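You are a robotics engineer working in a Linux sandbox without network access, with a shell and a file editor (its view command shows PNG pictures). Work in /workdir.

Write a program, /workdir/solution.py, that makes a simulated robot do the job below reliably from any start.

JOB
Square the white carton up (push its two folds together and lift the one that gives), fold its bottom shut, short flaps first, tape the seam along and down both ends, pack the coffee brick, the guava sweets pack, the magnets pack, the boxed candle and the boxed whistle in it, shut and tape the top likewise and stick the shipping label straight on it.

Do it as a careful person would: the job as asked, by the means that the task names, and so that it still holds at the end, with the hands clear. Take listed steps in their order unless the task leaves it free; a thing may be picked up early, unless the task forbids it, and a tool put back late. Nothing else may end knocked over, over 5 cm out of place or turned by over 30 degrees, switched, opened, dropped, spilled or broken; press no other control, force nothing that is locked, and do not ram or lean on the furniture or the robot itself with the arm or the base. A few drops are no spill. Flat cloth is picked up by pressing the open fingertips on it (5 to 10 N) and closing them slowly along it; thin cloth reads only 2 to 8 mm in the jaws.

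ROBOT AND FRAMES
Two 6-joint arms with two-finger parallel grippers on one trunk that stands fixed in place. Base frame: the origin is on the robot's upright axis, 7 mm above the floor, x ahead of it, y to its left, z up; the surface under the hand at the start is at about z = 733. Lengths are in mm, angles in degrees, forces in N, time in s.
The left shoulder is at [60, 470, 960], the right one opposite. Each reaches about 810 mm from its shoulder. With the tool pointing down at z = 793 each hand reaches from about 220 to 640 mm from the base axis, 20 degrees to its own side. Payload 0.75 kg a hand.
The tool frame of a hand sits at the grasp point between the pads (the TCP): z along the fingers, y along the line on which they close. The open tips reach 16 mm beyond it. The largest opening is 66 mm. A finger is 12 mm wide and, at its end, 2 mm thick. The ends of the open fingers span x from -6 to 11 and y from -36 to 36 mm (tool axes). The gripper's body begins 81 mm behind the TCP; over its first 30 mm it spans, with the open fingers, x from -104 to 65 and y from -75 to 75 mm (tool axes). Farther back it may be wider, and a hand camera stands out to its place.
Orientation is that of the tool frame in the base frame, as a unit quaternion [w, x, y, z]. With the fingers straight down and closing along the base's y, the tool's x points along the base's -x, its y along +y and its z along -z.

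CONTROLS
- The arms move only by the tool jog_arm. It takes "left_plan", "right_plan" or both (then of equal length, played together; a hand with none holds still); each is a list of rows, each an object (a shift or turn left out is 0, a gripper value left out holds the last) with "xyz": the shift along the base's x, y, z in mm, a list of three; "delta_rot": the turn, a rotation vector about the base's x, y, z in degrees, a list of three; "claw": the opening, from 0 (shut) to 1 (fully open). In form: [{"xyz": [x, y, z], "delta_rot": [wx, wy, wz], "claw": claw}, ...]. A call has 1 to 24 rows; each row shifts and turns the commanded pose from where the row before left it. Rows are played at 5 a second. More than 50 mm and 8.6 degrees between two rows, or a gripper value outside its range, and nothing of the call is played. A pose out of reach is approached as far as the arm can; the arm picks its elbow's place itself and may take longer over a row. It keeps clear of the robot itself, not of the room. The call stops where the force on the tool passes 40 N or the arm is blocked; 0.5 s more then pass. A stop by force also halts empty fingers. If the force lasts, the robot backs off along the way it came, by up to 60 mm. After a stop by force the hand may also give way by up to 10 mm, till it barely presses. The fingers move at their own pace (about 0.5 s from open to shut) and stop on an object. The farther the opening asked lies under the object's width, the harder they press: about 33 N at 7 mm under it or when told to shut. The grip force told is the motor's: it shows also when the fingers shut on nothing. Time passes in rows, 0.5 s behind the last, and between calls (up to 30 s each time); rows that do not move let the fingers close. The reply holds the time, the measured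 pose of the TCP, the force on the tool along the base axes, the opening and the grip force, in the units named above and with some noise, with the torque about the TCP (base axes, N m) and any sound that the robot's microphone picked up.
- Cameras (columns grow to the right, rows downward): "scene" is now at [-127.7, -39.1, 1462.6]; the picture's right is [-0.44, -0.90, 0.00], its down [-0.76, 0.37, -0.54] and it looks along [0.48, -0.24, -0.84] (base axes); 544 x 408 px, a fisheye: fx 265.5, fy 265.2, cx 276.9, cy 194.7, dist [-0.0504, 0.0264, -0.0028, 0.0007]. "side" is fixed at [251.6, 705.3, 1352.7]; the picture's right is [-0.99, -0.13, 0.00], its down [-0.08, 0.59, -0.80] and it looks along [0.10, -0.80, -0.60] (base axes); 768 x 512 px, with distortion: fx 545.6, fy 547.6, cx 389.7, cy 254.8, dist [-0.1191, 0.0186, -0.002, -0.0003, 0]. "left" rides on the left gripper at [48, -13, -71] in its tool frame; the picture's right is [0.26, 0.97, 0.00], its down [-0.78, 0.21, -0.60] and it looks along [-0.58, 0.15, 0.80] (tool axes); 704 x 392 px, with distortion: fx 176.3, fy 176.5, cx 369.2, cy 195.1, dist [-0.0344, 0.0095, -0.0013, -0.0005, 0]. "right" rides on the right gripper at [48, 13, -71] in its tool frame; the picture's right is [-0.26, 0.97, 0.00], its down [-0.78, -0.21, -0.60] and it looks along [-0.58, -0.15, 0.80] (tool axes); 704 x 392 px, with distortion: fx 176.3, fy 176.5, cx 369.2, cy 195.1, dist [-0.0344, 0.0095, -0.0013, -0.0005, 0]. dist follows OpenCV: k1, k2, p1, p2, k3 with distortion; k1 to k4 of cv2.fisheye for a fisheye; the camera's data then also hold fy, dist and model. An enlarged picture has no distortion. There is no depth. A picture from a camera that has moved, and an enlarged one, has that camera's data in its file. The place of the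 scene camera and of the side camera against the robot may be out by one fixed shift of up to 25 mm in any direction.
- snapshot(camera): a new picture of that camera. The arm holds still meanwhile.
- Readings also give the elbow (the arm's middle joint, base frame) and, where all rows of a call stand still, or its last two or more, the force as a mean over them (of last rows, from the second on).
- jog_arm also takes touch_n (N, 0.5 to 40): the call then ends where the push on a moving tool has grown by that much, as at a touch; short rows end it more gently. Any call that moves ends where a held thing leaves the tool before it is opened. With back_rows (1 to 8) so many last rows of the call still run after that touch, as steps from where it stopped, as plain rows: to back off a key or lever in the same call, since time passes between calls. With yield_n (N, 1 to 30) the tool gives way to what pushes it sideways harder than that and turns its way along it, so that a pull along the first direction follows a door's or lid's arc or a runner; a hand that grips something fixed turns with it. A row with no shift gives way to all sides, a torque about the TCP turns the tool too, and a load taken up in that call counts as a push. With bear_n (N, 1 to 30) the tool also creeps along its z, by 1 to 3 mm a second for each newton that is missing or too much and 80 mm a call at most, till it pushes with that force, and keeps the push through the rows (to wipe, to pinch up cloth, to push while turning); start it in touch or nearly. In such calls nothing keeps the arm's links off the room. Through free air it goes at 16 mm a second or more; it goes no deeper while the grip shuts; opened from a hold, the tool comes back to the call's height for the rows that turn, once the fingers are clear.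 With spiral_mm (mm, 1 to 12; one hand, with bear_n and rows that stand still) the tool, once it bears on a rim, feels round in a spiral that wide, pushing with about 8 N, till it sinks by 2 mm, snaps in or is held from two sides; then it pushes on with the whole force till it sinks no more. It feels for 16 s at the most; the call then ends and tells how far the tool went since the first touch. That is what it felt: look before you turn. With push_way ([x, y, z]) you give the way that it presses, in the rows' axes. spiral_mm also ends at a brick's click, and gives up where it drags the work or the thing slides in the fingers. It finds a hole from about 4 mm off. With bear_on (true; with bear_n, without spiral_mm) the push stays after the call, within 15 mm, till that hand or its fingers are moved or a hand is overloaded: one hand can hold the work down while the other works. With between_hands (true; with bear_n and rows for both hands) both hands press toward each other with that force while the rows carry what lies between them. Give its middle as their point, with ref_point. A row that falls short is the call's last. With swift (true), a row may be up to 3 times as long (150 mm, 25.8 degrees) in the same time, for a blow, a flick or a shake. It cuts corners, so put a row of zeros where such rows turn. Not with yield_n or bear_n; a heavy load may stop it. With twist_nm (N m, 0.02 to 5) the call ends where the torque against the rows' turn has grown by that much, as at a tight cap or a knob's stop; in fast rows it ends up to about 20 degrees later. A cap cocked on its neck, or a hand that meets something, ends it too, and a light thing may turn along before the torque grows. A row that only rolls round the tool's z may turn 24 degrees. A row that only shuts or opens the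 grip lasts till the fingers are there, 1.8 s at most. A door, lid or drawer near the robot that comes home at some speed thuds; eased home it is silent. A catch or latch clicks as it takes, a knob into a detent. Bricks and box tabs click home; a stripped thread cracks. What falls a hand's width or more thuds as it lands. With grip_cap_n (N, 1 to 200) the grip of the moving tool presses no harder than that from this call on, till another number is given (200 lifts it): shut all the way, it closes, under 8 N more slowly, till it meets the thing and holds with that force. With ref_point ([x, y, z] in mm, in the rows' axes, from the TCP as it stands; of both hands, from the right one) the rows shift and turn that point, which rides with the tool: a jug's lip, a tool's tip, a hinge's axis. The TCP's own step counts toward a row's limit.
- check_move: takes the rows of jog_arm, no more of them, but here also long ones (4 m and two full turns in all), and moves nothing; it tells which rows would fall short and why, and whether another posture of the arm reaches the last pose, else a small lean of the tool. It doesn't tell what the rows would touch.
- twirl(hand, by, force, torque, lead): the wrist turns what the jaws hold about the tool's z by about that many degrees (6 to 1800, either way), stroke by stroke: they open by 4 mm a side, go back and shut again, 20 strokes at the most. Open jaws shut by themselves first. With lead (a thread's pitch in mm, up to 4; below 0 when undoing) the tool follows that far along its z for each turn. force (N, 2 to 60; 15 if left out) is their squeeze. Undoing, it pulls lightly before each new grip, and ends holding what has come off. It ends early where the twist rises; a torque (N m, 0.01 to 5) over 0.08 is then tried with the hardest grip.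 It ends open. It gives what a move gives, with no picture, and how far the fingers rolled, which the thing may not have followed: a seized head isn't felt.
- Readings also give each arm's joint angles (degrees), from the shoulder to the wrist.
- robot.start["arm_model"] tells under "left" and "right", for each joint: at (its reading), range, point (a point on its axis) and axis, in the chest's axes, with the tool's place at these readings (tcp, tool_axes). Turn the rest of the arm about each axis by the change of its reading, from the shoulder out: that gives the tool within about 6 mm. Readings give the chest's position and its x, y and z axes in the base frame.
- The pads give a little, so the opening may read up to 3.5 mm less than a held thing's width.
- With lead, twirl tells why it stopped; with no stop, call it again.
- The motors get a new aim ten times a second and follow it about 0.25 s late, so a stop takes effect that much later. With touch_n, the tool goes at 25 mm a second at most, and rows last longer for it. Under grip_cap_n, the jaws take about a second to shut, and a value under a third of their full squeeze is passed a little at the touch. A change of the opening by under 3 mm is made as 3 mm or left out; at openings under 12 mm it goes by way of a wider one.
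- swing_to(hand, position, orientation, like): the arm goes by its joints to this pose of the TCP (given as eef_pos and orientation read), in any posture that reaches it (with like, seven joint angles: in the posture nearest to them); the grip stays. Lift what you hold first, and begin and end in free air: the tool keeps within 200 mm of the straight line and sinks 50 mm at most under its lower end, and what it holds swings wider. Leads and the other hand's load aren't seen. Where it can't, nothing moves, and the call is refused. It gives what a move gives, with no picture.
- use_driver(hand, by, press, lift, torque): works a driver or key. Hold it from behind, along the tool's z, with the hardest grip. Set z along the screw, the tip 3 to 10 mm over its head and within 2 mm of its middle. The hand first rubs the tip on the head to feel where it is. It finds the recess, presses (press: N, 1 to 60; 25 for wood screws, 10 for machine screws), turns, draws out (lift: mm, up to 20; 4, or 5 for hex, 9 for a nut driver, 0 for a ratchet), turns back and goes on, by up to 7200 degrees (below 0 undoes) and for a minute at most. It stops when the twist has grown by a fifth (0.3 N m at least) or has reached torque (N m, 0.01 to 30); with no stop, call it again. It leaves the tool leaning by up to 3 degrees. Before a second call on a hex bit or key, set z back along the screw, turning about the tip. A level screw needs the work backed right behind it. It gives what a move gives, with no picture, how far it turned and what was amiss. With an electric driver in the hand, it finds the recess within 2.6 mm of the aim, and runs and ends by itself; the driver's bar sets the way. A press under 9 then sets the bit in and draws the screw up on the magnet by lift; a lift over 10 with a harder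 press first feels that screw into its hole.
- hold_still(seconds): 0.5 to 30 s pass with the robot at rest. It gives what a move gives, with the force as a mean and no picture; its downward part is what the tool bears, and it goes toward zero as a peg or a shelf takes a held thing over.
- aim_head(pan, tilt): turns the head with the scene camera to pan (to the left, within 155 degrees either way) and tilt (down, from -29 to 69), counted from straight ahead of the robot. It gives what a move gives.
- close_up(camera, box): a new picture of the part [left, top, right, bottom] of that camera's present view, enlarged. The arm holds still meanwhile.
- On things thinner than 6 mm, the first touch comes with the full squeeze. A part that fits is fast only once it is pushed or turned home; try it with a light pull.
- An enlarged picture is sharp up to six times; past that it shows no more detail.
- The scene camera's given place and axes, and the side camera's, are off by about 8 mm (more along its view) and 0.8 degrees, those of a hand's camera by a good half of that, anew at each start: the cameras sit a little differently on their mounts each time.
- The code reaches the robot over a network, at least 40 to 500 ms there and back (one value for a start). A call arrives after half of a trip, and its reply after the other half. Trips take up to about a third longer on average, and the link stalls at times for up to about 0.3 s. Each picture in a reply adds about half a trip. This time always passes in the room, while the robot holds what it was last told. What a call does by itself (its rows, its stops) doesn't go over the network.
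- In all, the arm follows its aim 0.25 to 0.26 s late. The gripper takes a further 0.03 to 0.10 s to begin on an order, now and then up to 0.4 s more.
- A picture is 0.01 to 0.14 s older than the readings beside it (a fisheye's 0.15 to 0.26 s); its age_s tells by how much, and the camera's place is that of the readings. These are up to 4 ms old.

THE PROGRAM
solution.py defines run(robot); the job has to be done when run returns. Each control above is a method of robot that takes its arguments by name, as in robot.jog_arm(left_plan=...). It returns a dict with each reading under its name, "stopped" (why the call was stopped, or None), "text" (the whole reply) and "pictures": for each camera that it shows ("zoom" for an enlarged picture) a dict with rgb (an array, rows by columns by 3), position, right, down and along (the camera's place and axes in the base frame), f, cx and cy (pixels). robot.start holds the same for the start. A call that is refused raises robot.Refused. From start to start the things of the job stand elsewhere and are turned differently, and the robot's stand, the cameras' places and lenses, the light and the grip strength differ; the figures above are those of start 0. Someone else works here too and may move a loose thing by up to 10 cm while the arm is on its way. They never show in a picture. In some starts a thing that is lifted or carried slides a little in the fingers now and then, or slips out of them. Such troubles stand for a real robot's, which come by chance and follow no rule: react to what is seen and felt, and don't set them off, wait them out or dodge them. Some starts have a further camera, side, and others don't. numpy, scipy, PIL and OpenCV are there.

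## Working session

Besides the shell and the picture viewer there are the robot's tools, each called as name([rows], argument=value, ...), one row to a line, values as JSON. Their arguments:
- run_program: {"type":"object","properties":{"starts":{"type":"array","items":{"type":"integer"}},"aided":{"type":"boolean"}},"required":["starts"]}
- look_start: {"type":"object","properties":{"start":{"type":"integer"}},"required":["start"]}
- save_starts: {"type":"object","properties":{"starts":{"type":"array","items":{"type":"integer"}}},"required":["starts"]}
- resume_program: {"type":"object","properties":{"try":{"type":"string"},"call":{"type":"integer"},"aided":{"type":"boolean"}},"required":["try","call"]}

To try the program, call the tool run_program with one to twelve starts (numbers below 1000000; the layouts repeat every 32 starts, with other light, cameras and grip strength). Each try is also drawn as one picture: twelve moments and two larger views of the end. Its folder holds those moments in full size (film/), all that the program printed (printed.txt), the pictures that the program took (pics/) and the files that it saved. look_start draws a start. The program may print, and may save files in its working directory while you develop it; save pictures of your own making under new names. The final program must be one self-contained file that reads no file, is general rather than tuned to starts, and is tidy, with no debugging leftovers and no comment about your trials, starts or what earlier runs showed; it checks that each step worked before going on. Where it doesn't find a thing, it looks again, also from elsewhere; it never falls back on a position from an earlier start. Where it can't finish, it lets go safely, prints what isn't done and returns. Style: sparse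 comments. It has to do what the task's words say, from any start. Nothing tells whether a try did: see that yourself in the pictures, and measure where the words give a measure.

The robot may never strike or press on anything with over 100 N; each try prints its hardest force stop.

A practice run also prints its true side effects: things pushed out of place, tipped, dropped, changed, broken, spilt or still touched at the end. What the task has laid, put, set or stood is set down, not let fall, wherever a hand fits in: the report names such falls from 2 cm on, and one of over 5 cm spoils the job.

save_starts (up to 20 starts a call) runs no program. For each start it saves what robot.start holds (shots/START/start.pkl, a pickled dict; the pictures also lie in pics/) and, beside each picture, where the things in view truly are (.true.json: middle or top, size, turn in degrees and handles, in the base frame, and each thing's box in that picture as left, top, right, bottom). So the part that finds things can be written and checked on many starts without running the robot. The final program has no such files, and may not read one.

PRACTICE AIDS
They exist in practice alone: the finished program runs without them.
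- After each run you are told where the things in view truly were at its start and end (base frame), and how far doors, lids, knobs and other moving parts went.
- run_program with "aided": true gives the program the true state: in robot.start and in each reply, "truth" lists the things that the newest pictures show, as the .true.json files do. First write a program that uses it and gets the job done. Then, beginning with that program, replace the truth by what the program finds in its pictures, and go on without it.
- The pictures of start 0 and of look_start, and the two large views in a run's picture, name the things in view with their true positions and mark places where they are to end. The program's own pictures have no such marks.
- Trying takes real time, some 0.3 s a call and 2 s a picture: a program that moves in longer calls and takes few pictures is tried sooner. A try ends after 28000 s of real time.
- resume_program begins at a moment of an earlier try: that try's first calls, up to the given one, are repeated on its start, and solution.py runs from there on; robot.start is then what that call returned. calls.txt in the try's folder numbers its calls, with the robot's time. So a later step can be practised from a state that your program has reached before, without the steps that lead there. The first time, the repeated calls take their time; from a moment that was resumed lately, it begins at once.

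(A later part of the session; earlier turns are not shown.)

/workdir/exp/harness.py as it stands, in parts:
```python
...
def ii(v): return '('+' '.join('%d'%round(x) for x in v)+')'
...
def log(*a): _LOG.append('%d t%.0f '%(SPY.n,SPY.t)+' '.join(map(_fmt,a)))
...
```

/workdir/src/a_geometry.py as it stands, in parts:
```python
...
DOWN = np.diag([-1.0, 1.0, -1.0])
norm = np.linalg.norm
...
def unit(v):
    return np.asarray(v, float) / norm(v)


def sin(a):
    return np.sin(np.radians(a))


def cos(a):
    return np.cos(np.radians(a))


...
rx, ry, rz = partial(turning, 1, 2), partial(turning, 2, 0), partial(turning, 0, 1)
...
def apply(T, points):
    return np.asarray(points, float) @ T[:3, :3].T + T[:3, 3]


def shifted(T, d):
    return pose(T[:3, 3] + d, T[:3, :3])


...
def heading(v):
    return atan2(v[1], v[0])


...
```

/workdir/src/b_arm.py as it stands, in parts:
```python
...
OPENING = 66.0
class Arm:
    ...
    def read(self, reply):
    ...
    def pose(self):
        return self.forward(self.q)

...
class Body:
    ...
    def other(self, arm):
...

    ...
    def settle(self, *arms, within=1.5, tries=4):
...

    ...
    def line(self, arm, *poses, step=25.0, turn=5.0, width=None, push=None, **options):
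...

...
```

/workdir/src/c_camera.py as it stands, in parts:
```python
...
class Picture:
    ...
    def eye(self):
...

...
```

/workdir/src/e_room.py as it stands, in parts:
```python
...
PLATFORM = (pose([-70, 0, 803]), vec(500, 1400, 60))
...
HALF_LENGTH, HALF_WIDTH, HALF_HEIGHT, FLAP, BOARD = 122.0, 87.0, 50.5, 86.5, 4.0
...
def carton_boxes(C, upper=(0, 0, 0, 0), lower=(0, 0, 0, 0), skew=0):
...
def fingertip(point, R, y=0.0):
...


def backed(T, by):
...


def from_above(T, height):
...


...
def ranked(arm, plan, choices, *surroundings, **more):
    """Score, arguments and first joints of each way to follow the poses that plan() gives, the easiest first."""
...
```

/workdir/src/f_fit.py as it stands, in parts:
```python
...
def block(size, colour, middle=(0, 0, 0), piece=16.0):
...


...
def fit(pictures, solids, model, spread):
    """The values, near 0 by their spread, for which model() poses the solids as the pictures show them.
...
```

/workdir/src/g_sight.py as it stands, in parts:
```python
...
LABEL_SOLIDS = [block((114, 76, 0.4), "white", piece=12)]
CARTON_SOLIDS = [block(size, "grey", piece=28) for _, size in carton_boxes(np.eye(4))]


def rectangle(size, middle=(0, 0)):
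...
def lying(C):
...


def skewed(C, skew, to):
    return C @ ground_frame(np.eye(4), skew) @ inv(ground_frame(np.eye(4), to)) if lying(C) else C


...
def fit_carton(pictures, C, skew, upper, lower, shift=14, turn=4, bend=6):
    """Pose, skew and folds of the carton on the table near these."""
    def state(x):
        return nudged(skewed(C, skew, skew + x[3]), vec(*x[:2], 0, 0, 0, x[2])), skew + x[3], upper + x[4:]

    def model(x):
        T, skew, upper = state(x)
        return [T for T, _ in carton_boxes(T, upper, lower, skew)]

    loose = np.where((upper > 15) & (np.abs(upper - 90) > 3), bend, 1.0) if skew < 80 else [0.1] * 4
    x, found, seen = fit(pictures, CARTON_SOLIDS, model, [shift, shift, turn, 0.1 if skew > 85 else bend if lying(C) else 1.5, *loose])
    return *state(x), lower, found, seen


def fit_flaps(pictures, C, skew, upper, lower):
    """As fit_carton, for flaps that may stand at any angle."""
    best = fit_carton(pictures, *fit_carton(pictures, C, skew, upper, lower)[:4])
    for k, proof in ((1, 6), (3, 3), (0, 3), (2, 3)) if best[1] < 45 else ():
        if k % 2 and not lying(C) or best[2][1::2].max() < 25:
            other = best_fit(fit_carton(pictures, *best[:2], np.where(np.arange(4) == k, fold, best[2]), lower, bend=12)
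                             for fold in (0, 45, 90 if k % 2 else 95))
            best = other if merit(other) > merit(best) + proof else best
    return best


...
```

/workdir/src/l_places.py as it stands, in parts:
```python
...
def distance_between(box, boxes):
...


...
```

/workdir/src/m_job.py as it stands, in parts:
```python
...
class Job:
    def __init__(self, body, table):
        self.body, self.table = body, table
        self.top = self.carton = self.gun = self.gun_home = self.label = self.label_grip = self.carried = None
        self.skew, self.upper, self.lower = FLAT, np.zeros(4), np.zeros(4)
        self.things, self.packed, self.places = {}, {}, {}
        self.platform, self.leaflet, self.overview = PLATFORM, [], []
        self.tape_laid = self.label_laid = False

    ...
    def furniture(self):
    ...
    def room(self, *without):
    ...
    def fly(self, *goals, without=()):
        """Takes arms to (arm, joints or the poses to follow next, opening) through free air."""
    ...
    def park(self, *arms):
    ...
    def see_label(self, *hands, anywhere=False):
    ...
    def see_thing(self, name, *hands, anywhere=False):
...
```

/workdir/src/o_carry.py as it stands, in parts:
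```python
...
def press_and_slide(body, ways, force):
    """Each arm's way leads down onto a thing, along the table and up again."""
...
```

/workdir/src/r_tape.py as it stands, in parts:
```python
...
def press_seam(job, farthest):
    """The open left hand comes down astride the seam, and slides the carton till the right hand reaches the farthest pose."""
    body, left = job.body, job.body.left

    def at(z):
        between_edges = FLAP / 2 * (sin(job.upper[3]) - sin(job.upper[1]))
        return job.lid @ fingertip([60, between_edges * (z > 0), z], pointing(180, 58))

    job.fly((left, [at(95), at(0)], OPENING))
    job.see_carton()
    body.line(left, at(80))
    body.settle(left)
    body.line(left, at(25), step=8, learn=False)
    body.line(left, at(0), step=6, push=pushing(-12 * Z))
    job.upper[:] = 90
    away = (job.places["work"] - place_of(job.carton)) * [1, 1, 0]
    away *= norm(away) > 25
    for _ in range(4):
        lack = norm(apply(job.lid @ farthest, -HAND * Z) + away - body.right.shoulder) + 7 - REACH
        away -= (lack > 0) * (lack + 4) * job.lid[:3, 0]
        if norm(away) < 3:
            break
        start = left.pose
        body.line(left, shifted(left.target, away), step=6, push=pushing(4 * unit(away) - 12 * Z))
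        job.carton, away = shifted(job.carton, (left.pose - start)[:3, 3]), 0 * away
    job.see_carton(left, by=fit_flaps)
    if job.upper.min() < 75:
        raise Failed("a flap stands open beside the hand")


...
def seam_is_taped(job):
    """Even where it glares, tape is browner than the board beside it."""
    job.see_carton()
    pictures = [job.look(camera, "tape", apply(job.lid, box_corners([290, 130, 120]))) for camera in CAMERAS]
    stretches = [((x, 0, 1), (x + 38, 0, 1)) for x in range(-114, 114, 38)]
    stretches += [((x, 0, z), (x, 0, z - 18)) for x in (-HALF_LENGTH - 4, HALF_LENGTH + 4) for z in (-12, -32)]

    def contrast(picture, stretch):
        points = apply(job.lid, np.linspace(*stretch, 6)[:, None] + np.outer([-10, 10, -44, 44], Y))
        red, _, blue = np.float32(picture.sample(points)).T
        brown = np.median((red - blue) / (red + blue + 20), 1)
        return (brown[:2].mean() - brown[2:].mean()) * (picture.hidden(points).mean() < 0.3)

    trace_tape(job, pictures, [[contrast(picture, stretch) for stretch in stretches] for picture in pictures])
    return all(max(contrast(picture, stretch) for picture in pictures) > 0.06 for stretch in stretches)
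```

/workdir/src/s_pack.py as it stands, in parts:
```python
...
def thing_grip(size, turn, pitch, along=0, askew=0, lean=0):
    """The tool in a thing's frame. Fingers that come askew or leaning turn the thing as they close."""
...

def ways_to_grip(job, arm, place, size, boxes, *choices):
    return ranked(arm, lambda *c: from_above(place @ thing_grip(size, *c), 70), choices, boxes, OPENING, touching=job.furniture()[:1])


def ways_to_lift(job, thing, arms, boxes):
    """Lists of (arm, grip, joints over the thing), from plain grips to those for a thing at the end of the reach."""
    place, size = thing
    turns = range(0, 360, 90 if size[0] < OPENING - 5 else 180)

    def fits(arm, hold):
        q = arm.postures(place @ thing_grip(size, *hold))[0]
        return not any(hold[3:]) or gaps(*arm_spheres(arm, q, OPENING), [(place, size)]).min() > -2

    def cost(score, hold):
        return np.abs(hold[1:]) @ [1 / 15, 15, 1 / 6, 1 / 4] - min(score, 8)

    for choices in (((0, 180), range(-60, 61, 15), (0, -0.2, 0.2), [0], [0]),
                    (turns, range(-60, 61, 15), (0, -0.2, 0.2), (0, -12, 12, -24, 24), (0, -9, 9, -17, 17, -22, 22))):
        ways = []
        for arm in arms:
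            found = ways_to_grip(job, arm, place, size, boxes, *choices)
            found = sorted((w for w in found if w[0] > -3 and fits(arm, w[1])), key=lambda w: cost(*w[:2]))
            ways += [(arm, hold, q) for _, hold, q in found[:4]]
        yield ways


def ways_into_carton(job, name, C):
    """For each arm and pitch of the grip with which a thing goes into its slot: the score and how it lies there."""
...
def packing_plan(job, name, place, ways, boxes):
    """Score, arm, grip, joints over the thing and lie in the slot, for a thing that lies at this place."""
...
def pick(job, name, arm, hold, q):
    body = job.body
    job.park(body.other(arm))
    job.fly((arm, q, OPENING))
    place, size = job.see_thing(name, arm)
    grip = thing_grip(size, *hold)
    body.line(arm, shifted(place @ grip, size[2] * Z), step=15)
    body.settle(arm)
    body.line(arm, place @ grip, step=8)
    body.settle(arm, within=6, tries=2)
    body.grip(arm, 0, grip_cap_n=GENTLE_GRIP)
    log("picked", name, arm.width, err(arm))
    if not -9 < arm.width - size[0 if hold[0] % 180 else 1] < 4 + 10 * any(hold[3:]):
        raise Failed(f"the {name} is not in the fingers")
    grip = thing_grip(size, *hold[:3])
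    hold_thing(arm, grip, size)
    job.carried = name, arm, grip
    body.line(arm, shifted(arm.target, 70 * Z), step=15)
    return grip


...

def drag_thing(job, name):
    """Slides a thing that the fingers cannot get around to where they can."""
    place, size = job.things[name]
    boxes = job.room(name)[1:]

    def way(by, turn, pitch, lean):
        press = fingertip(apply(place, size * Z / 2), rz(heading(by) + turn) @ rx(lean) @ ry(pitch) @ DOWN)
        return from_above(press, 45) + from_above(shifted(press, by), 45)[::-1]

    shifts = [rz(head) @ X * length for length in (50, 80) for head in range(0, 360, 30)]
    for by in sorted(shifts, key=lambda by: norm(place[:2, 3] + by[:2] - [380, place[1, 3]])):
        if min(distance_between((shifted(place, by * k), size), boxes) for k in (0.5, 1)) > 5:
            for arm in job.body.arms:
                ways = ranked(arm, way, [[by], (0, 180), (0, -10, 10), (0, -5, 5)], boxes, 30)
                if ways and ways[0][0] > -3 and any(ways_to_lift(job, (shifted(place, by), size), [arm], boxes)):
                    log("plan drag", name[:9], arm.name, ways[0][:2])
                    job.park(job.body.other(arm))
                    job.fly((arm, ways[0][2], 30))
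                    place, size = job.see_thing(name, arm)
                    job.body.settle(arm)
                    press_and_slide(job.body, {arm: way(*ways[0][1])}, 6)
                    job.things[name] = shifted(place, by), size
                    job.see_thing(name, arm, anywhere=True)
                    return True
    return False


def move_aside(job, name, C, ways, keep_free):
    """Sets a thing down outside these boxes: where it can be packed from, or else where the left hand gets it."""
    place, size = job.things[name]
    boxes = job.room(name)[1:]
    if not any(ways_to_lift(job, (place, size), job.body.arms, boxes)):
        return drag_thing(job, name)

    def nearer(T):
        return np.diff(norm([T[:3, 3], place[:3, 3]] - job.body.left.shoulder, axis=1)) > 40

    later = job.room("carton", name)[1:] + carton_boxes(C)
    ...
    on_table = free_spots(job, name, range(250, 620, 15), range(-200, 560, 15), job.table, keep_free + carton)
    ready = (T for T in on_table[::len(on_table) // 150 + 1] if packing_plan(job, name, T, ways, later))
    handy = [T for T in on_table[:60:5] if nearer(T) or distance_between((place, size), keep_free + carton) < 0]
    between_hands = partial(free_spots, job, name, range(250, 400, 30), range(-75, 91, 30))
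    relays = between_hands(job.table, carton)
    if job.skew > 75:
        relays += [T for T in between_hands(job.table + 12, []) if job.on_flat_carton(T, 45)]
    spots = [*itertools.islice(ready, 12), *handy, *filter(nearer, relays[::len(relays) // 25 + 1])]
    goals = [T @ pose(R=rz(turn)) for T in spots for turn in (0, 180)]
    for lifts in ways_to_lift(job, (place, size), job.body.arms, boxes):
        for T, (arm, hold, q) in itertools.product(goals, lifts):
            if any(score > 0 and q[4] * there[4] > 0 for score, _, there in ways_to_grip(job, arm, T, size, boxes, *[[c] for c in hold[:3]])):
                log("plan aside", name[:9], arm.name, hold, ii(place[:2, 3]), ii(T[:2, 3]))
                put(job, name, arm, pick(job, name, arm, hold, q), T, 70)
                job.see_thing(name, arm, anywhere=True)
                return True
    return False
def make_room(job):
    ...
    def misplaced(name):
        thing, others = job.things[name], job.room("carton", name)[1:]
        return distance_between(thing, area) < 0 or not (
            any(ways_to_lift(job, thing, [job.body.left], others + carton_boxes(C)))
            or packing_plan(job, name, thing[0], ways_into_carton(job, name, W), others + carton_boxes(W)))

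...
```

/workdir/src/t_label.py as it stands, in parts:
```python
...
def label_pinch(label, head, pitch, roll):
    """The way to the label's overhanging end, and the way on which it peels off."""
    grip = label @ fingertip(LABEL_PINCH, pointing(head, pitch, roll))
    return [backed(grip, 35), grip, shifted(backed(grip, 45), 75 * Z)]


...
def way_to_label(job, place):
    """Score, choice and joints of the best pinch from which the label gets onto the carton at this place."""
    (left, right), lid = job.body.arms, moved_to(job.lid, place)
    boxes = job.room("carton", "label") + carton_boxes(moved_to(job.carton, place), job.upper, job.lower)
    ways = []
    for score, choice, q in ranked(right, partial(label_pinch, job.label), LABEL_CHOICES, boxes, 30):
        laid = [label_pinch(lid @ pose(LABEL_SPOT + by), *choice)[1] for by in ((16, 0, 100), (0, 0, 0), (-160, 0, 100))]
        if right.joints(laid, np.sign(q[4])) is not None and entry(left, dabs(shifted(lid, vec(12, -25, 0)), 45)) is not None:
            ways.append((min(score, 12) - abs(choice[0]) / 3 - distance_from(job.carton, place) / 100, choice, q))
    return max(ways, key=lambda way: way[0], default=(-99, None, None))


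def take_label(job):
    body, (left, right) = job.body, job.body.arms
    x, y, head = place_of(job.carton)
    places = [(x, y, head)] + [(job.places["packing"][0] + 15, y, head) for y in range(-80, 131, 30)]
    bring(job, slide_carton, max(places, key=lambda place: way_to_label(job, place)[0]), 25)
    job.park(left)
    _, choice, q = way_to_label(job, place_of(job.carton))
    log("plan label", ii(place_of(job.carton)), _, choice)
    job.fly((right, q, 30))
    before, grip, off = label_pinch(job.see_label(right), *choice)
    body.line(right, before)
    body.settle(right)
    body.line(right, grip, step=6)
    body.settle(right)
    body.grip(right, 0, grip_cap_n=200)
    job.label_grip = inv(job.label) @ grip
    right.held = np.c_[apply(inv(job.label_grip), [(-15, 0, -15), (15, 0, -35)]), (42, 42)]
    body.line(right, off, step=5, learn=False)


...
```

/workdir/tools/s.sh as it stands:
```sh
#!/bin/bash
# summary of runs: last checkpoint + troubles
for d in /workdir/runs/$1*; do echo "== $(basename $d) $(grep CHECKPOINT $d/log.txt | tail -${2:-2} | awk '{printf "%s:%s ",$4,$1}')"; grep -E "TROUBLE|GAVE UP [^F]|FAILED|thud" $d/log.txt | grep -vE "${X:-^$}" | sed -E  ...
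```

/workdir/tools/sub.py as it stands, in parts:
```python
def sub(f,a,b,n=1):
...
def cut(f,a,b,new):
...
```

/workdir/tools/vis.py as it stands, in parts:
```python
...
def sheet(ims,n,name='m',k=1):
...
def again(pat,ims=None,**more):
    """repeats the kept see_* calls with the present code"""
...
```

```bash
cd /workdir && cat src/f_fit.py; cat tools/vis.py; cat tools/sub.py
```

```text
# ---------------------------------------------------------------- fitting shapes to pictures

WOOD = vec(1.32, 1, 0.73)
HUES = {"red": (3.5, 8, 0.4), "pink": (335, 19, 0.28), "blue": (212, 25, 0.3), "green": (135, 40, 0.3), "yellow": (52, 14, 0.42),
        "wood": (28, 9, 0.28), "tape": (25, 9, 0.68), "brown": (26, 16, 0.4)}


def ramp(value, width):
    return np.clip(0.5 + value / width, 0, 1)


def likeness(rgb, colour):
    """From 0 to 1, for colours balanced so that the table's wood is WOOD."""
    h, s, v = np.moveaxis(cv2.cvtColor(np.float32(rgb), cv2.COLOR_RGB2HSV), -1, 0)
    if colour in HUES:
        hue, within, least = HUES[colour]
        h = h + 30 * (s - 0.55) * (colour == "yellow")  # in shade only its saturation tells yellow from wood
        return ramp(within - np.abs(wrap(h - hue)), 5) * ramp(s - least, 0.12) * ramp(v - 0.14, 0.08)
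    if colour == "table":
        return np.maximum(likeness(rgb, "wood"), likeness(rgb, "grey") / 2)
    if colour == "not wood":
        return 1 - likeness(rgb, "wood") * (1 - likeness(rgb, "tape"))
    return {"grey": ramp(0.3 - s, 0.2) * ramp(v - 0.4, 0.3), "white": ramp(0.2 - s, 0.15) * ramp(v - 1, 0.4),
            "black": ramp(0.75 - v - 0.7 * s, 0.25)}[colour]


class Solid:
    """A prism over a convex outline, with its edges cut into short pieces."""

    def __init__(self, outline, low, high, colour, piece=16.0):
        outline = np.float32(outline)
        outline = np.c_[cv2.convexHull(outline)[:, 0], np.zeros(len(cv2.convexHull(outline)))]
        following = np.roll(outline, -1, 0)
        outward = np.cross(following - outline, Z)
        outward /= norm(outward, axis=1)[:, None]
        self.colour = colour
        self.normals, self.levels = np.r_[outward, [Z, -Z]], np.r_[(outward * outline).sum(1), high, -low]
        edges = [(a + z * Z, b + z * Z) for z in (low, high) for a, b in zip(outline, following)]
        edges += [(a + low * Z, a + high * Z) for a in outline]
        cuts = [np.linspace(a, b, int(np.ceil(norm(b - a) / piece)) + 1) for a, b in edges if norm(b - a) > 5]
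        self.pieces = np.concatenate([np.stack([c[:-1], c[1:]], 1) for c in cuts])

    def hit(self, T, eye, rays):
        """How far along each ray it is met, and on which face."""
        slopes = rays @ (T[:3, :3] @ self.normals.T) + 1e-9
        t = (self.levels - self.normals @ apply(inv(T), eye)) / slopes
        entering = np.where(slopes < 0, t, -np.inf)
        first = entering.max(-1)
        return np.where((first > 0) & (first <= np.where(slopes > 0, t, np.inf).min(-1)), first, 9.0), entering.argmax(-1)


def block(size, colour, middle=(0, 0, 0), piece=16.0):
    corners = box_corners(size) + middle
    return Solid(corners[::2, :2], corners[0, 2], corners[1, 2], colour, piece)


def circle(x, y, radius, corners=24):
    return np.array([(x + radius * cos(a), y + radius * sin(a)) for a in np.arange(corners) * 360 / corners])


def edge_evidence(picture, solids, poses, reach):
    """The pieces of edge in view (solid, place on it, normal in the picture), how well each shows at each offset, and its weight.

    Pieces that fall together in the picture share their weight."""
    owner = np.concatenate([[k] * len(s.pieces) for k, s in enumerate(solids)])
    local = np.concatenate([s.pieces for s in solids])
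    ends = np.concatenate([apply(T, s.pieces) for s, T in zip(solids, poses)])
    rays = ends.mean(1) - picture.eye
    uv = picture.project(ends)
    keep = (norm(uv[:, 1] - uv[:, 0], axis=1) > 3) & np.all((uv > 4) & (uv < vec(*picture.rgb.shape[1::-1]) - 5), (1, 2))
    keep &= ~picture.hidden(ends.mean(1))
    for s, T in zip(solids, poses):
        keep[keep] = s.hit(T, picture.eye, rays[keep])[0] > 1 - 1.5 / norm(rays[keep], axis=1)
    owner, local, ends, rays, uv = [a[keep] for a in (owner, local, ends, rays, uv)]
    across = np.cross(ends[:, 1] - ends[:, 0], rays)
    across *= 0.8 / norm(across, axis=1)[:, None]
    depth, face = np.swapaxes([s.hit(T, picture.eye, np.stack([rays - across, rays + across])) for s, T in zip(solids, poses)], 0, 1)
    front = depth.argmin(0)
    faces = np.concatenate([s.normals @ T[:3, :3].T for s, T in zip(solids, poses)])
    facing = faces[np.cumsum([0] + [len(s.normals) for s in solids])[front] + np.take_along_axis(face, front[None], 0)[0].astype(int)]
    depth = depth.min(0)
    colours = np.where(depth < 9, np.array([s.colour for s in solids])[front], "")
    step = ((depth[0, :, None] * (rays - across) - depth[1, :, None] * (rays + across)) * facing[0]).sum(1)
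    keep = (colours[0] != colours[1]) | ((facing[0] * facing[1]).sum(1) < 0.85) | (np.abs(step) > 2.5)
    if not keep.any():
        return None
    normal = (uv[:, 1] - uv[:, 0])[:, ::-1] * [1, -1]
    normal *= (np.sign((normal * (picture.project(ends[:, 0] + across) - uv[:, 0])).sum(1)) / norm(normal, axis=1))[:, None]
    along = np.linspace(uv[keep, 0], uv[keep, 1], 7)[1:-1, :, None] + normal[keep, None] * np.arange(-reach - 5, reach + 6)[:, None]
    strips = np.mean([cv2.remap(picture.balanced, np.float32(a), None, cv2.INTER_LINEAR, borderMode=cv2.BORDER_REPLICATE) for a in along], 0)
    light = np.log(strips + 0.15)
    contrast = norm(light[:, 6:-4] - light[:, 4:-6], axis=2)
    evidence = contrast / (contrast + 0.25)
    for colour in set(colours.ravel()) - {""}:
        sums = np.cumsum(likeness(strips, colour), 1)
        rise = (sums[:, 9:-1] - sums[:, 5:-5] - sums[:, 4:-6] + sums[:, :-10]) / 4
        evidence += 0.7 * np.maximum(rise * (1.0 * (colours[1, keep] == colour) - (colours[0, keep] == colour))[:, None], -0.2)
    normal, middle, length = normal[keep], uv[keep].mean(1), norm(uv[keep, 1] - uv[keep, 0], axis=1)
    apart = middle[:, None] - middle
    together = (np.abs((apart * normal).sum(2)) < 5) & (norm(apart, axis=2) < length / 2 + 1) & (np.abs(normal @ normal.T) > 0.95)
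    return owner[keep], local[keep].mean(1), normal, np.float32(evidence), 1 / together.sum(0)


def fit(pictures, solids, model, spread):
    """The values, near 0 by their spread, for which model() poses the solids as the pictures show them.

    Returns them with the number of pieces of edge that bear them out, and the number in view."""
    random = np.random.default_rng(0)
    spread = vec(*spread)
    x = np.zeros(len(spread))
    for width, reach, smooth in ((1, 60, 2.5), (0.4, 24, 1.5), (0.12, 8, 0.7)):
        poses = np.array([model(spread * (x + d)) for d in np.r_[[0 * x], 0.01 * np.eye(len(x))]])
        slopes, rows, weights = [], [], []
        for picture in pictures:
            seen = edge_evidence(picture, solids, poses[0], reach)
            if seen:
                owner, local, normal, evidence, weight = seen
                uv = picture.project(np.einsum("knij,nj->kni", poses[:, owner, :3], np.c_[local, np.ones(len(local))]))
                slopes.append(((uv[1:] - uv[0]) * normal).sum(2) / 0.01)
                rows.append(evidence)
                weights += list(weight)
        if not rows:
            return spread * x, 0, 0
        slopes, rows = np.hstack(slopes), np.vstack(rows)

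        def read(rows, steps):
            columns = np.float32(steps @ slopes + reach)
            return cv2.remap(rows, columns, 0 * columns + np.arange(len(rows), dtype=np.float32), cv2.INTER_LINEAR)

        best, steps = 0 * x, width * random.normal(size=(1500, len(x)))
        for k in range(9):
            scores = read(cv2.GaussianBlur(rows, (31, 1), smooth * max(2 - k / 3, 1)), steps).sum(1) - 0.5 * ((x + steps) ** 2).sum(1)
            elite = steps[np.argsort(-scores)[:40]]
            best, (a, b, c) = elite[0], elite[random.integers(40, size=(3, 400))]
            steps = np.r_[elite, [0 * x], a + (0.6 * (b - c) + 0.03 * width * random.normal(size=a.shape)) * (random.random(a.shape) < 0.8)]
        x, found = x + best, read(cv2.dilate(rows, np.ones((1, 3))), best[None])[0]
    inner = [(0.8 * s.pieces + 0.2 * s.pieces.mean((0, 1)), T) for s, T in zip(solids, model(spread * x)) if s.colour == solids[0].colour]
    shown, seen = colour_at(pictures, np.concatenate([apply(T, points) for points, T in inner]), solids[0].colour)
    return spread * x, (found > 0.55) @ weights * (shown.sum() >= 0.2 * seen.sum()), sum(weights)


def colour_at(pictures, points, colour):
    """For a grid of points, in how many pictures each has this colour, and in how many it is in view."""
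    sights = [p.sample(points, np.dstack([likeness(p.balanced, colour), np.ones(p.rgb.shape[:2], np.float32)]))
              * ~p.hidden(points)[..., None] for p in pictures]
    return np.moveaxis(np.sum(sights, 0), 2, 0)


def candidates(pictures, plan, outlines, turns, count=1, allowed=True, share=0.08):
    """The poses on a plan at which the outlines best cover their colours, and little around them does."""
    half = int(max(norm(outline, axis=1).max() for outline in outlines.values()) / plan.cell) + 6
    scores = np.zeros((len(turns), *plan.points.shape[:2]), np.float32)
    for colour, outline in outlines.items():
        shown, seen = colour_at(pictures, plan.points, colour)
        signs = np.float32((shown * allowed - share * seen) / np.maximum(seen, 1))
        for score, turn in zip(scores, turns):
            corners = np.int32(np.round(outline @ rz(turn)[:2, :2].T / plan.cell + half))
            pattern = cv2.fillConvexPoly(np.zeros((2 * half + 1,) * 2, np.float32), cv2.convexHull(corners[:, ::-1].copy()), 1)
            kernel = (1.7 * pattern - 0.7 * cv2.dilate(pattern, np.ones((9, 9)))) / pattern.sum()
            score += cv2.filter2D(signs, -1, kernel, borderType=cv2.BORDER_CONSTANT)
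    score, found = np.where(allowed, scores.max(0), -1), []
    for _ in range(count):
        cell = np.unravel_index(score.argmax(), score.shape)
        found.append(pose(plan.points[cell], rz(turns[scores.argmax(0)[cell]])))
        cv2.circle(score, cell[::-1], half // 2 + 4, -1, -1)
    return found
exec(open('/workdir/tools/load.py').read())
def woodof(ps):
    v=np.concatenate([p.rgb.reshape(-1,1,3) for p in ps]); h,s,l=hsv(v); return np.median(v[(h>=10)&(h<=20)&(s>70)&(s<170)&(l>60)],0)
AL,AR=arms()
def prep(p,wood,ql=PARKED,qr=PARKED,wl=66,wr=66,boxes=()):
    p.balanced=np.float32(p.rgb*WOOD/wood); a,b=arm_spheres(AL,ql,wl),arm_spheres(AR,qr,wr); p.spheres=(np.r_[a[0][0],b[0][0]],np.r_[a[1],b[1]]); p.boxes=[PLATFORM,*boxes]; return p
def sheet(ims,n,name='m',k=1):
    ims=[cv2.resize(i,None,fx=k,fy=k,interpolation=cv2.INTER_AREA) for i in ims]
    h,w=max(i.shape[0] for i in ims),max(i.shape[1] for i in ims); ims=[cv2.copyMakeBorder(i,0,h-i.shape[0],0,w-i.shape[1],0) for i in ims]; ims+=[ims[0]*0]*(-len(ims)%n)
    cv2.imwrite(f'/workdir/view/{name}.png',np.vstack([np.hstack(ims[i:i+n]) for i in range(0,len(ims),n)]))
def again(pat,ims=None,**more):
    """repeats the kept see_* calls with the present code"""
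    global SPY
    class S: n=t=0
    for f in sorted(glob.glob('/workdir/runs/'+pat)):
        SPY=S(); (before,looks),SPY.T=loads(open(f,'rb').read()); SPY.fresh=set(SPY.T); SPY.T.setdefault('right wall',{'now':90}); job,m,a,k=loads(before); k.pop('flaps',0) and k.update(by=fit_flaps); k.update(more); _RATIO.clear(); _OV.clear()
        def look(c,*_,**__):
            if not looks: raise Failed('no more pictures')
            c,p=looks.pop(0); p.balanced=np.float32(p.rgb*job.body.balance[c]); return p
        job.look=look; job.park=lambda *a:None
        try: v=versus(job,m,a,getattr(Job,m)(job,*a,**k))
        except (Failed,ValueError) as e: v=(str(e)[:30],)
        print(f[14:-4].replace('/kp_',' ').replace('start',''),*_RATIO,*v)
        if ims is not None: ims+=_OV
def sub(f,a,b,n=1):
    f='/workdir/'+f; s=open(f).read(); assert a in s,(f,a); open(f,'w').write(s.replace(a,b) if n==0 else s.replace(a,b,n))
def cut(f,a,b,new):
    f='/workdir/'+f; s=open(f).read(); i=s.index(a); j=s.index(b,i) if b else len(s); open(f,'w').write(s[:i]+new+s[j:])
```

```bash
cd /workdir && cat > /tmp/p1.py <<'E'
exec(open('/workdir/tools/sub.py').read())
f='src/g_sight.py'
sub(f,'''CARTON_SOLIDS = [block(size, "grey", piece=28) for _, size in carton_boxes(np.eye(4))]
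''','''CARTON_SOLIDS = [block(size, "grey", piece=28) for _, size in carton_boxes(np.eye(4))]
SEAM_TAPE = block((250, 48, 41), "brown", (0, 0, HALF_HEIGHT - 18), 28)
''')
sub(f,'''def skewed(C, skew, to):''','''def sealed(folds):
    """Only flaps that are known to be taped down are given a fold of exactly 90."""
    return bool(np.all(folds == 90))


def skewed(C, skew, to):''')
sub(f,"skew + x[3], upper + x[4:]\n","skew + x[3], upper + x[4:] * (not sealed(upper))\n")
sub(f,"        return [T for T, _ in carton_boxes(T, upper, lower, skew)]\n","        return [part for part, _ in carton_boxes(T, upper, lower, skew)] + [T] * sealed(upper)\n")
sub(f,'''    x, found, seen = fit(pictures, CARTON_SOLIDS, model, [shift, shift, turn, 0.1 if skew > 85 else bend if lying(C) else 1.5, *loose])
''','''    spread = [shift, shift, turn, 0.1 if skew > 85 else bend if lying(C) else 1.5, *loose]
    x, found, seen = fit(pictures, CARTON_SOLIDS + [SEAM_TAPE] * sealed(upper), model, spread)
''')
sub(f,"if best[1] < 45 else ():","if best[1] < 45 and not sealed(upper) else ():")
f='src/r_tape.py'
sub(f,"    job.upper[:] = 90\n","    job.upper = np.full(4, 89.0 + sealed(job.upper))\n")
sub(f,'''    return all(max(contrast(picture, stretch) for picture in pictures) > 0.06 for stretch in stretches)''',
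'''    covered = [max(contrast(picture, stretch) for picture in pictures) > 0.06 for stretch in stretches]
    if all(covered[:6]):
        job.upper = np.full(4, 90.0)
    return all(covered)''')
E
python3 /tmp/p1.py; grep -n "upper" src/p_flaps.py src/n_square.py | head -20; ls runs/094_start85/ | grep -E "kp_.*carton" | tail -12; ls runs/094_start78/ | grep -E "kp_.*carton" | tail -12; grep CHECKPOINT runs/094_start85/log.txt runs/094_start78/log.txt | grep -E "tape|flip"
```

```text
src/p_flaps.py:1:# ---------------------------------------------------------------- folding the upper flaps
src/p_flaps.py:35:        folds = np.linspace(job.upper[1 - arm.side], 90, 16)
src/p_flaps.py:44:    job.upper[::2] = 47
src/p_flaps.py:74:    if job.upper[0] < 32:
src/p_flaps.py:76:    first, frames = np.maximum(job.upper - [15, 0, 15, 0], 0), {}
src/p_flaps.py:86:        job.upper[::2] = 95
src/p_flaps.py:88:        if job.upper[::2].min() < 55:
src/p_flaps.py:93:    job.upper[:3] = 89, 68, 89
src/p_flaps.py:102:    job.upper[1::2] = 35, 69
src/p_flaps.py:111:    job.upper[1::2] = 48
src/p_flaps.py:113:    if job.upper.min() < CREASED:
src/n_square.py:89:        if job.upper[0] < 40:
src/n_square.py:107:    job.upper[0] = 42
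kp_0481_see_carton.pkl
kp_0483_see_carton.pkl
kp_0486_see_carton.pkl
kp_0491_see_carton.pkl
kp_0498_see_carton.pkl
kp_0505_see_carton.pkl
kp_0515_see_carton.pkl
kp_0524_see_carton.pkl
kp_0567_see_carton.pkl
kp_0572_see_carton.pkl
kp_0612_see_carton.pkl
kp_0634_see_carton.pkl
kp_0631_see_carton.pkl
kp_0646_see_carton.pkl
kp_0650_see_carton.pkl
kp_0662_see_carton.pkl
kp_0697_see_carton.pkl
kp_0698_see_carton.pkl
kp_0717_see_carton.pkl
kp_0718_see_carton.pkl
kp_0736_see_carton.pkl
kp_0737_see_carton.pkl
kp_0755_see_carton.pkl
kp_0756_see_carton.pkl
runs/094_start85/log.txt:234 t510 CHECKPOINT tape1 real 599
runs/094_start85/log.txt:320 t649 CHECKPOINT flip real 756
runs/094_start85/log.txt:616 t1258 CHECKPOINT tape2 real 1515
runs/094_start78/log.txt:332 t625 CHECKPOINT tape1 real 716
runs/094_start78/log.txt:354 t690 CHECKPOINT flip real 789
runs/094_start78/log.txt:619 t1232 CHECKPOINT tape2 real 1476
```

```bash
cd /workdir && cat > /tmp/t1.py <<'E'
exec(open('/workdir/tools/vis.py').read())
import sys
_loads=loads
for mode in (0,1):
    def loads(b):
        r=_loads(b)
        if mode and len(r)==4 and hasattr(r[0],'upper'): r[0].upper=np.full(4,90.0)
        return r
    ims=[]
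    print('mode',mode)
    for p in ('094_start85/kp_0634_see_carton*','094_start85/kp_023[5-9]_see_carton*','094_start85/kp_024*_see_carton*','094_start78/kp_06[3-6]*_see_carton*','094_start78/kp_0697*_see_carton*'): again(p,ims)
sheet(ims[:6],3,k=0.7)
E
python3 /tmp/t1.py
```

```text
mode 0
094_85 0634_see_carton 49/57 at (315 -109 111) err (0 2 0 0) skew 0 (90 89 90 90) W88 B[- 90 90 -] T[90 90 90 90]
094_85 0238_see_carton 57/69 at (318 -99 111) err (0 1 0 1) skew 4 (90 88 90 90) W88 B[90 90 - 90] T[0 0 - -]
094_85 0244_see_carton 52/70 at (330 18 99) err (-1 2 0 1) skew 2 (90 87 90 90) W88 B[90 90 - 90] T[0 0 - -]
094_85 0246_see_carton 40/84! the carton is not to be seen
094_78 0631_see_carton 51/69 at (353 -83 107) err (1 0 0 1) skew -1 (90 90 90 90) W88 B[- - - 90] T[90 90 90 90]
094_78 0646_see_carton 62/73 at (353 -82 107) err (1 1 1 0) skew -1 (90 58 90 89) W88 B[- - 90 90] T[- 90 90 90]
094_78 0650_see_carton 64/73 at (353 -83 107) err (1 0 -1 0) skew -1 (91 59 90 89) W88 B[- - - -] T[- 90 - -]
094_78 0662_see_carton 56/74 at (353 -82 107) err (1 0 0 0) skew -1 (91 55 90 89) W88 B[- - 90 -] T[- 90 90 90]
094_78 0697_see_carton 64/74 at (353 -84 107) err (0 0 1 1) skew -1 (91 58 91 89) W88 B[- - - -] T[- 90 - -]
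mode 1
094_85 0634_see_carton 70/79 at (314 -110 111) err (0 2 0 0) skew -0 (90 90 90 90) W88 B[- 90 90 -] T[90 90 90 90]
094_85 0238_see_carton 76/90 at (318 -99 111) err (0 2 0 0) skew 4 (90 90 90 90) W88 B[90 90 - 90] T[0 0 - -]
094_85 0244_see_carton 71/77 at (332 18 98) err (0 2 0 0) skew 2 (90 90 90 90) W88 B[90 90 - 90] T[0 0 - -]
094_85 0246_see_carton 60/83 at (332 18 98) err (0 1 0 0) skew 2 (90 90 90 90) W88 B[90 90 - -] T[0 0 - 1]
094_78 0631_see_carton 73/80 at (352 -83 107) err (0 0 0 0) skew -1 (90 90 90 90) W88 B[- - - 90] T[90 90 90 90]
094_78 0646_see_carton 77/84 at (352 -82 107) err (0 1 1 0) skew -1 (90 90 90 90) W88 B[- - 90 90] T[- 90 90 90]
094_78 0650_see_carton 77/84 at (352 -83 107) err (0 0 -1 1) skew -1 (90 90 90 90) W88 B[- - - -] T[- 90 - -]
094_78 0662_see_carton 72/85 at (352 -83 107) err (0 0 0 0) skew -1 (90 90 90 90) W88 B[- - 90 -] T[- 90 90 90]
094_78 0697_see_carton 74/84 at (352 -84 107) err (-1 0 1 0) skew -1 (90 90 90 90) W88 B[- - - -] T[- 90 - -]
```

```bash
cd /workdir && grep -h "robot's body" runs/09*/log.txt | cut -c1-260 | head -12; tools/s.sh 094_start84; tools/s.sh 094_start87;  tools/s.sh 094_start85; tools/s.sh 094_start88; tools/s.sh 094_start79; tools/s.sh 094_start89
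```

```text
378 t796 TEXT ["left hand out of reach, approached as far as the arm can: row 5 (row 5: the arm would meet the robot's body; short by 4.0 mm and 0.0 degrees)"]
325 t680 TEXT ["left hand out of reach, approached as far as the arm can: row 1 (row 1: the arm would meet the robot's body; short by 3.0 mm and 0.0 degrees)"]
340 t708 TEXT ["left hand out of reach, approached as far as the arm can: row 1 (row 1: the arm would meet the robot's body; short by 7.0 mm and 0.0 degrees)"]
356 t736 TEXT ["left hand out of reach, approached as far as the arm can: row 1 (row 1: the arm would meet the robot's body; short by 4.0 mm and 0.0 degrees)"]
371 t764 TEXT ["left hand out of reach, approached as far as the arm can: row 1 (row 1: the arm would meet the robot's body; short by 6.0 mm and 0.0 degrees)"]
256 t539 TEXT ["right hand out of reach, approached as far as the arm can: row 14 (row 14: the arm would meet the robot's body; short by 4.0 mm and 0.0 degrees)"]
== 094_start84 label:641 tidy:643 
325 a move was out of reach fill>pack_one>move_aside>pick>line>move:324
340 a move was out of reach fill>pack_one>move_aside>pick>line>move:324
356 a move was out of reach fill>pack_one>move_aside>pick>line>move:324
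371 a move was out of reach fill>pack_one>move_aside>pick>line>move:324
== 094_start87 tape1:295 flip:318 
256 a move was out of reach tape_seam>return_gun>line>move:324
330 a move was stopped in row 6 (left hand): the held thing left the tool fill>pack_one>pick>line>move:324
448 the left arm does not reach fill>pack_one>move_aside>pick>line>stroke>__init__:276
473 no hand can take the guava sweets pack to the carton fill:2594
500 no hand can take the guava sweets pack to the carton fill:2594
527 no hand can take the guava sweets pack to the carton fill:2594
== 094_start85 label:668 tidy:670 
246 see_carton 40/84! FAILED
246 the carton is not to be seen turn_over>carry>see_carton:1380
279 see_carton 47/94! FAILED
279 the carton is not to be seen turn_over>carry>see_carton:1380
408 the left arm does not reach fill>pack_one>move_aside>pick>line>stroke>__init__:276
== 094_start88 label:723 tidy:725 
53 the magnets pack is not in the fingers make_room>move_aside>pick:2300
76 the magnets pack is not in the fingers make_room>move_aside>pick:2300
385 see_thing 0/71! FAILED
385 the boxed candle is not to be seen fill>pack_one>pick>see_thing:1420
499 a move was stopped in row 5 (left hand): the arm was blocked shut_flaps>fold_flaps>sweep>move:324
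== 094_start79 label:646 tidy:648 
381 the boxed whistle is not in the fingers fill>pack_one>move_aside>pick:2300
== 094_start89 label:637 tidy:639 
309 a move was stopped in row 3 (left hand): the force on the tool passed its limit at 40 N  fill>pack_one>put>line>move:324
```

```bash
cd /workdir && grep -hE "plan (aside|drag)" runs/09[2-4]*/log.txt | sed -E 's/^[0-9]+ t[0-9]+ //' | awk '{$1="";print}' | grep -vE ", 0, 0\) " | sort | uniq -c | sort -rn | cut -c1-150 | head -30; echo; for r in 094_start84 094_start85 094_start87 094_start88 094_start79; do echo == $r; grep -E "plan (aside|drag|left)|picked" runs/$r/log.txt | sed -E 's/ t[0-9]+//' | cut -c1-120 | grep -B1 -A1 -E "plan aside.*, -?[1-9][0-9]*\) |plan aside.*, -?[1-9][0-9]*, 0\) |plan left|drag" | grep -v "^--" | head -12; done
```

```text
      4  aside coffee br left (0, 15, 0, 0, 17) (224 314) (325 415)
      1  aside magnets p left (0, 0, 0, 0, -22) (575 58) (325 460)
      1  aside magnets p left (0, 0, 0, 0, -22) (567 63) (325 460)
      1  aside magnets p left (0, -15, 0, -12, -17) (574 57) (325 475)
      1  aside guava swe left (0, -15, 0.2, -12, -22) (669 189) (355 415)
      1  aside coffee br left (0, 15, 0, 0, 17) (223 314) (325 415)
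      1  aside boxed whi left (90, 45, 0.2, -12, 22) (572 -3) (325 415)
      1  aside boxed whi left (180, -15, 0.2, 0, -22) (585 46) (355 445)
      1  aside boxed whi left (0, 30, 0, -24, 9) (595 46) (325 415)
      1  aside boxed whi left (0, -45, 0, -24, -9) (609 30) (475 -20)
      1  aside boxed can left (0, 0, 0, 0, -9) (631 269) (340 415)
      1  aside boxed can left (0, 0, 0, 0, -9) (578 143) (535 355)

== 094_start84
52 plan left []
268 picked guava sweets pack 49.20 [-1.2  0.5 -1.4  0.1  0.3 -0.2]
308 picked boxed whistle 44.40 [-0.  -1.2 -0.5 -0.2  0.   0. ]
319 plan aside coffee br left (0, 15, 0, 0, 17) (223 314) (325 415)
335 plan aside coffee br left (0, 15, 0, 0, 17) (224 314) (325 415)
350 plan aside coffee br left (0, 15, 0, 0, 17) (224 314) (325 415)
366 plan aside coffee br left (0, 15, 0, 0, 17) (224 314) (325 415)
381 plan aside coffee br left (0, 15, 0, 0, 17) (224 314) (325 415)
391 picked coffee brick 59.10 [ 3.8 -1.3  2.1 -0.3 -0.9  0.3]
== 094_start85
44 plan left []
332 picked coffee brick 54.80 [ 0.5 -0.6  1.2 -0.2 -0.3  0. ]
389 picked magnets pack 49.20 [ 3.9 -0.5  3.  -0.1 -0.4 -0.2]
399 plan aside boxed whi left (180, -15, 0.2, 0, -22) (585 46) (355 445)
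429 plan aside boxed whi left (0, 30, 0, -24, 9) (595 46) (325 415)
442 picked boxed whistle 48.80 [ 0.6 -0.9  1.9 -0.4 -0.2 -0.2]
== 094_start87
52 picked boxed whistle 44.50 [-0.7  1.3 -0.5 -0.   0.1  0.2]
64 plan left []
329 picked coffee brick 54.70 [ 1.8  0.1 -0.2  0.1 -0.   0.1]
427 picked magnets pack 49.00 [-0.1  2.3 -2.4  0.3  0.   0. ]
439 plan aside guava swe left (0, -15, 0.2, -12, -22) (669 189) (355 415)
== 094_start88
44 plan aside magnets p left (0, 0, 0, 0, -22) (575 58) (325 460)
53 picked magnets pack 0.00 [ 5.1 -3.2  7.2 -0.7 -1.2 -0. ]
67 plan aside magnets p left (0, 0, 0, 0, -22) (567 63) (325 460)
76 picked magnets pack 0.00 [ 4.6 -3.   7.3 -0.7 -1.2 -0.1]
115 picked magnets pack 23.30 [-1.9 -0.4 -3.1 -0.   0.  -0.2]
125 plan left []
352 picked coffee brick 54.70 [-0.3  0.8 -1.9  0.1 -0.1  0.2]
== 094_start79
51 picked magnets pack 49.00 [-1.6  1.  -1.6  0.1  0.1  0.2]
61 plan left []
292 picked coffee brick 54.70 [-1.2  0.8 -0.9  0.3  0.  -0.3]
356 picked magnets pack 49.00 [ 4.7 -1.4  2.6 -0.2 -1.1  0. ]
370 plan aside boxed whi left (90, 45, 0.2, -12, 22) (572 -3) (325 415)
381 picked boxed whistle 11.70 [10.2  4.  11.5 -1.1 -0.6  1.3]
```

```bash
cd /workdir && grep -l "plan drag" runs/*/log.txt | head; cat > /tmp/p2.py <<'E'
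exec(open('/workdir/tools/sub.py').read())
f='src/t_label.py'
sub(f,"    return [backed(grip, 35), grip, shifted(backed(grip, 45), 75 * Z)]","    return [shifted(grip, -back * label[:3, 0]) for back in (40, 24, 0)] + [shifted(backed(grip, 45), 75 * Z)]")
sub(f,"LABEL_CHOICES, boxes, 30)","LABEL_CHOICES, boxes, 36)")
sub(f,"*choice)[1] for by in","*choice)[2] for by in")
sub(f,'''    job.fly((right, q, 30))
    before, grip, off = label_pinch(job.see_label(right), *choice)
    body.line(right, before)
    body.settle(right)
    body.line(right, grip, step=6)
    body.settle(right)
''','''    job.fly((right, q, 36))
    *before, grip, off = label_pinch(job.see_label(right), *choice)
    for T in *before, grip:
        body.line(right, T, step=6)
        body.settle(right)
''')
f='src/m_job.py'
sub(f,"        self.platform, self.leaflet, self.overview = PLATFORM, [], []","        self.platform, self.leaflet, self.overview, self.missed = PLATFORM, [], [], []")
f='src/s_pack.py'
cut(f,"def ways_to_grip(","def ways_to_lift(",'''def ways_to_grip(job, arm, place, size, boxes, *choices):
    """With some reach to spare, and without the grips that have just missed."""
    def way(*hold):
        T = place @ thing_grip(size, *hold)
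        return from_above(T, 70) + [shifted(T, 5 * unit((T[:3, 3] - arm.shoulder) * [1, 1, 0]))]

    return [w for w in ranked(arm, way, choices, boxes, OPENING, touching=job.furniture()[:1]) if (arm, w[1]) not in job.missed]


''')
sub(f,"(0, -9, 9, -17, 17, -22, 22))):","(0, -6, 6, -11, 11))):")
sub(f,'''    grip = thing_grip(size, *hold)
    body.line(arm, shifted''','''    grip = thing_grip(size, *hold)
    job.missed.append((arm, hold))
    body.line(arm, shifted''')
sub(f,"    job.carried = name, arm, grip\n","    job.carried, job.missed = (name, arm, grip), []\n")
cut(f,"def drag_thing(","def move_aside(",'''def drag_thing(job, name):
    """Slides a thing that the fingers cannot get around to where they can: they press on it, or rake it from behind."""
    place, size = job.things[name]
    boxes = job.room(name)[1:]

    def way(by, turn, pitch, lean):
        R, tip, slack = rz(heading(by)) @ rx(lean) @ ry(pitch) @ rz(turn) @ DOWN, apply(place, size * Z / 2), 0 * by
        if max(abs(pitch), abs(lean)) > 10:
            slack = unit(by) * (14 + 16 * sin(pitch + 15) / cos(pitch + 15))
            tip = tip - 16 * Z - slack - unit(by) * (np.abs(unit(by) @ place[:3, :3]) @ size / 2)
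        return from_above(fingertip(tip, R), 55) + from_above(fingertip(tip + slack + by, R), 55)[::-1]

    def plans():
        for heads, *choices in (range(0, 360, 30), (0, -10, 10), (0, -5, 5)), (range(0, 360, 90), range(0, 45, 11), range(-48, 49, 12)):
            shifts = [place[:3, :3] @ rz(head) @ X * [length, length, 0] for length in (50, 80, 110) for head in heads]
            for by in sorted(shifts, key=lambda by: norm(place[:2, 3] + by[:2] - [380, place[1, 3]]) + norm(by) / 2):
                if min(distance_between((shifted(place, by * k), size), boxes) for k in (0.5, 1)) > 5:
                    for arm in job.body.arms:
                        ways = [w for w in ranked(arm, way, [[by], (0, 180), *choices], boxes, 30) if w[0] > -3]
                        if ways and any(ways_to_lift(job, (shifted(place, by), size), job.body.arms, boxes)):
                            yield arm, *max(ways, key=lambda w: min(w[0], 9) - norm(w[1][2:]) / 10)[1:]

    for arm, choice, q in plans():
        log("plan drag", name[:9], arm.name, ii(place[:2, 3]), choice)
        job.park(job.body.other(arm))
        job.fly((arm, q, 30))
        place, size = job.see_thing(name, arm)
        job.body.line(arm, way(*choice)[0])
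        job.body.settle(arm)
        press_and_slide(job.body, {arm: way(*choice)}, 6 * (np.abs(choice[2:]).max() <= 10))
        job.things[name], job.missed = (shifted(place, choice[0]), size), []
        job.see_thing(name, arm, anywhere=True)
        return True
    return False


''')
sub(f,'''    goals = [T @ pose(R=rz(turn)) for T in spots for turn in (0, 180)]''','''    goals = [T @ pose(R=rz(turn)) for T in spots if norm((T - place)[:3, 3]) > 20 for turn in (0, 180)]''')
sub(f,'''            or packing_plan(job, name, thing[0], ways_into_carton(job, name, W), others + carton_boxes(W)))''','''            or any(packing_plan(job, name, thing[0], ways_into_carton(job, name, T), others + carton_boxes(T)) for T in (C, W)))''')
E
python3 /tmp/p2.py; cat tools/dryall.py
```

```text
import os; os.environ['OMP_NUM_THREADS']=os.environ['OPENBLAS_NUM_THREADS']='1'
exec(open('/workdir/tools/load.py').read()); exec(open('/workdir/tools/fake.py').read())
J=pickle.load(open('/workdir/shots/jobs.pkl','rb')); V='-v' in sys.argv
def mk(s):
    global SPY
    SPY=Fake(); SPY.T={}; _LOG.clear(); b=Body(type('R',(),{'start':start(s)}))
    for a in b.arms: a.aim=PARKED
    b.call('x'); job=Job(b,0); vars(job).update(pickle.loads(pickle.dumps(J[s]))); choose_places(job); return job
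def one(s):
    job=mk(s); t0=time.time(); out=''
    for name,f in list(zip('survey room square stand fold1 tape1 flip pack fold2 tape2 label tidy'.split(),STEPS.values()))[1:int(os.environ.get('STOP',99))]:
        n=len(_LOG); t1=time.time()
        try: f(job)
        except Exception as e:
            fr=[x for x in traceback.extract_tb(e.__traceback__)[1:] if not isinstance(e,Failed) or x.filename[13:14]>'m']; out+=f' FAIL {name}: {e!r} '+'>'.join(f'{x.name}:{x.lineno}' for x in fr[-3:]); break
        finally:
            low=[float(re.search(r'\) (-?[\d.]+) \(',l)[1]) for l in _LOG[n:] if 'easiest' in l]; k=sum('aside' in l for l in _LOG[n:])
            if low and min(low)<-2: out+=' %s%.0f'%(name,min(low))
            if k: out+=f' {name}+{k}'
            if time.time()-t1>15: out+=' %s %.0fs'%(name,time.time()-t1)
    return f'{s}: {SPY.n}c'+out+''.join(l[l.index(' ['):] for l in _LOG if 'plan left' in l and '[]' not in l)+V*('\n'+str(job.places)+'\n'+'\n'.join(l for l in _LOG if 'easiest' in l or 'plan' in l))
import re,multiprocessing
if __name__=='__main__':
    with multiprocessing.Pool(2) as P:
        for r in P.imap(one,[int(a) for a in sys.argv[1:] if a!='-v'] or range(32)): print(r,flush=True)
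```

```bash
cd /workdir && python3 - <<'E'
exec(open('/workdir/tools/sub.py').read())
sub('src/s_pack.py',"[place[:3, :3] @ rz(head) @ X * [length, length, 0] for","[rz(heading(place[:3, 1]) + head) @ X * length for")
E
time STOP=8 python3 tools/dryall.py 15 20 21 23 24 -v | grep -E "^[0-9]+:|plan (drag|aside)" | sed -E 's/np.float64|array//g' | cut -c1-150
```

```text
15: 299c room+3
1 t0 plan aside boxed whi right (0, -45, 0, 0, 0) (571 -3) (310 45)
15 t0 plan aside boxed whi left (180, 0, 0, 0, 0) (310 45) (325 415)
31 t0 plan aside magnets p left (180, 0, 0, 0, 0) (368 197) (400 370)
20: 273c pack+1
1 t0 plan drag coffee br left (221 313) (([49.93, -2.62,  0.  ]), 0, 0, 0)
231 t0 plan aside coffee br left (0, 0, 0, 0, 0) (271 310) (325 415)
21: 273c pack+1
243 t0 plan aside boxed whi left (180, 30, 0, -24, 6) (583 33) (325 415)
23: 266c room+1 FAIL pack: Failed('no hand can take the guava sweets pack to the carton') fill:62 ['guava sweets pack']
1 t0 plan aside boxed whi left (0, 0, 0, 0, 0) (467 124) (325 415)
24: 319c room+4 pack+1
1 t0 plan aside magnets p right (0, -30, 0, 0, 0) (520 14) (310 45)
15 t0 plan aside magnets p left (180, 0, 0, 0, 0) (310 45) (325 415)
30 t0 plan aside coffee br left (0, 0, 0, 0, 0) (260 192) (430 400)
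43 t0 plan aside guava swe left (0, 0, 0, 0, 0) (477 192) (415 295)
291 t0 plan aside boxed whi left (90, -30, 0, 0, 0) (595 105) (325 415)
real	0m44.524s
user	1m13.965s
sys	0m0.867s
```

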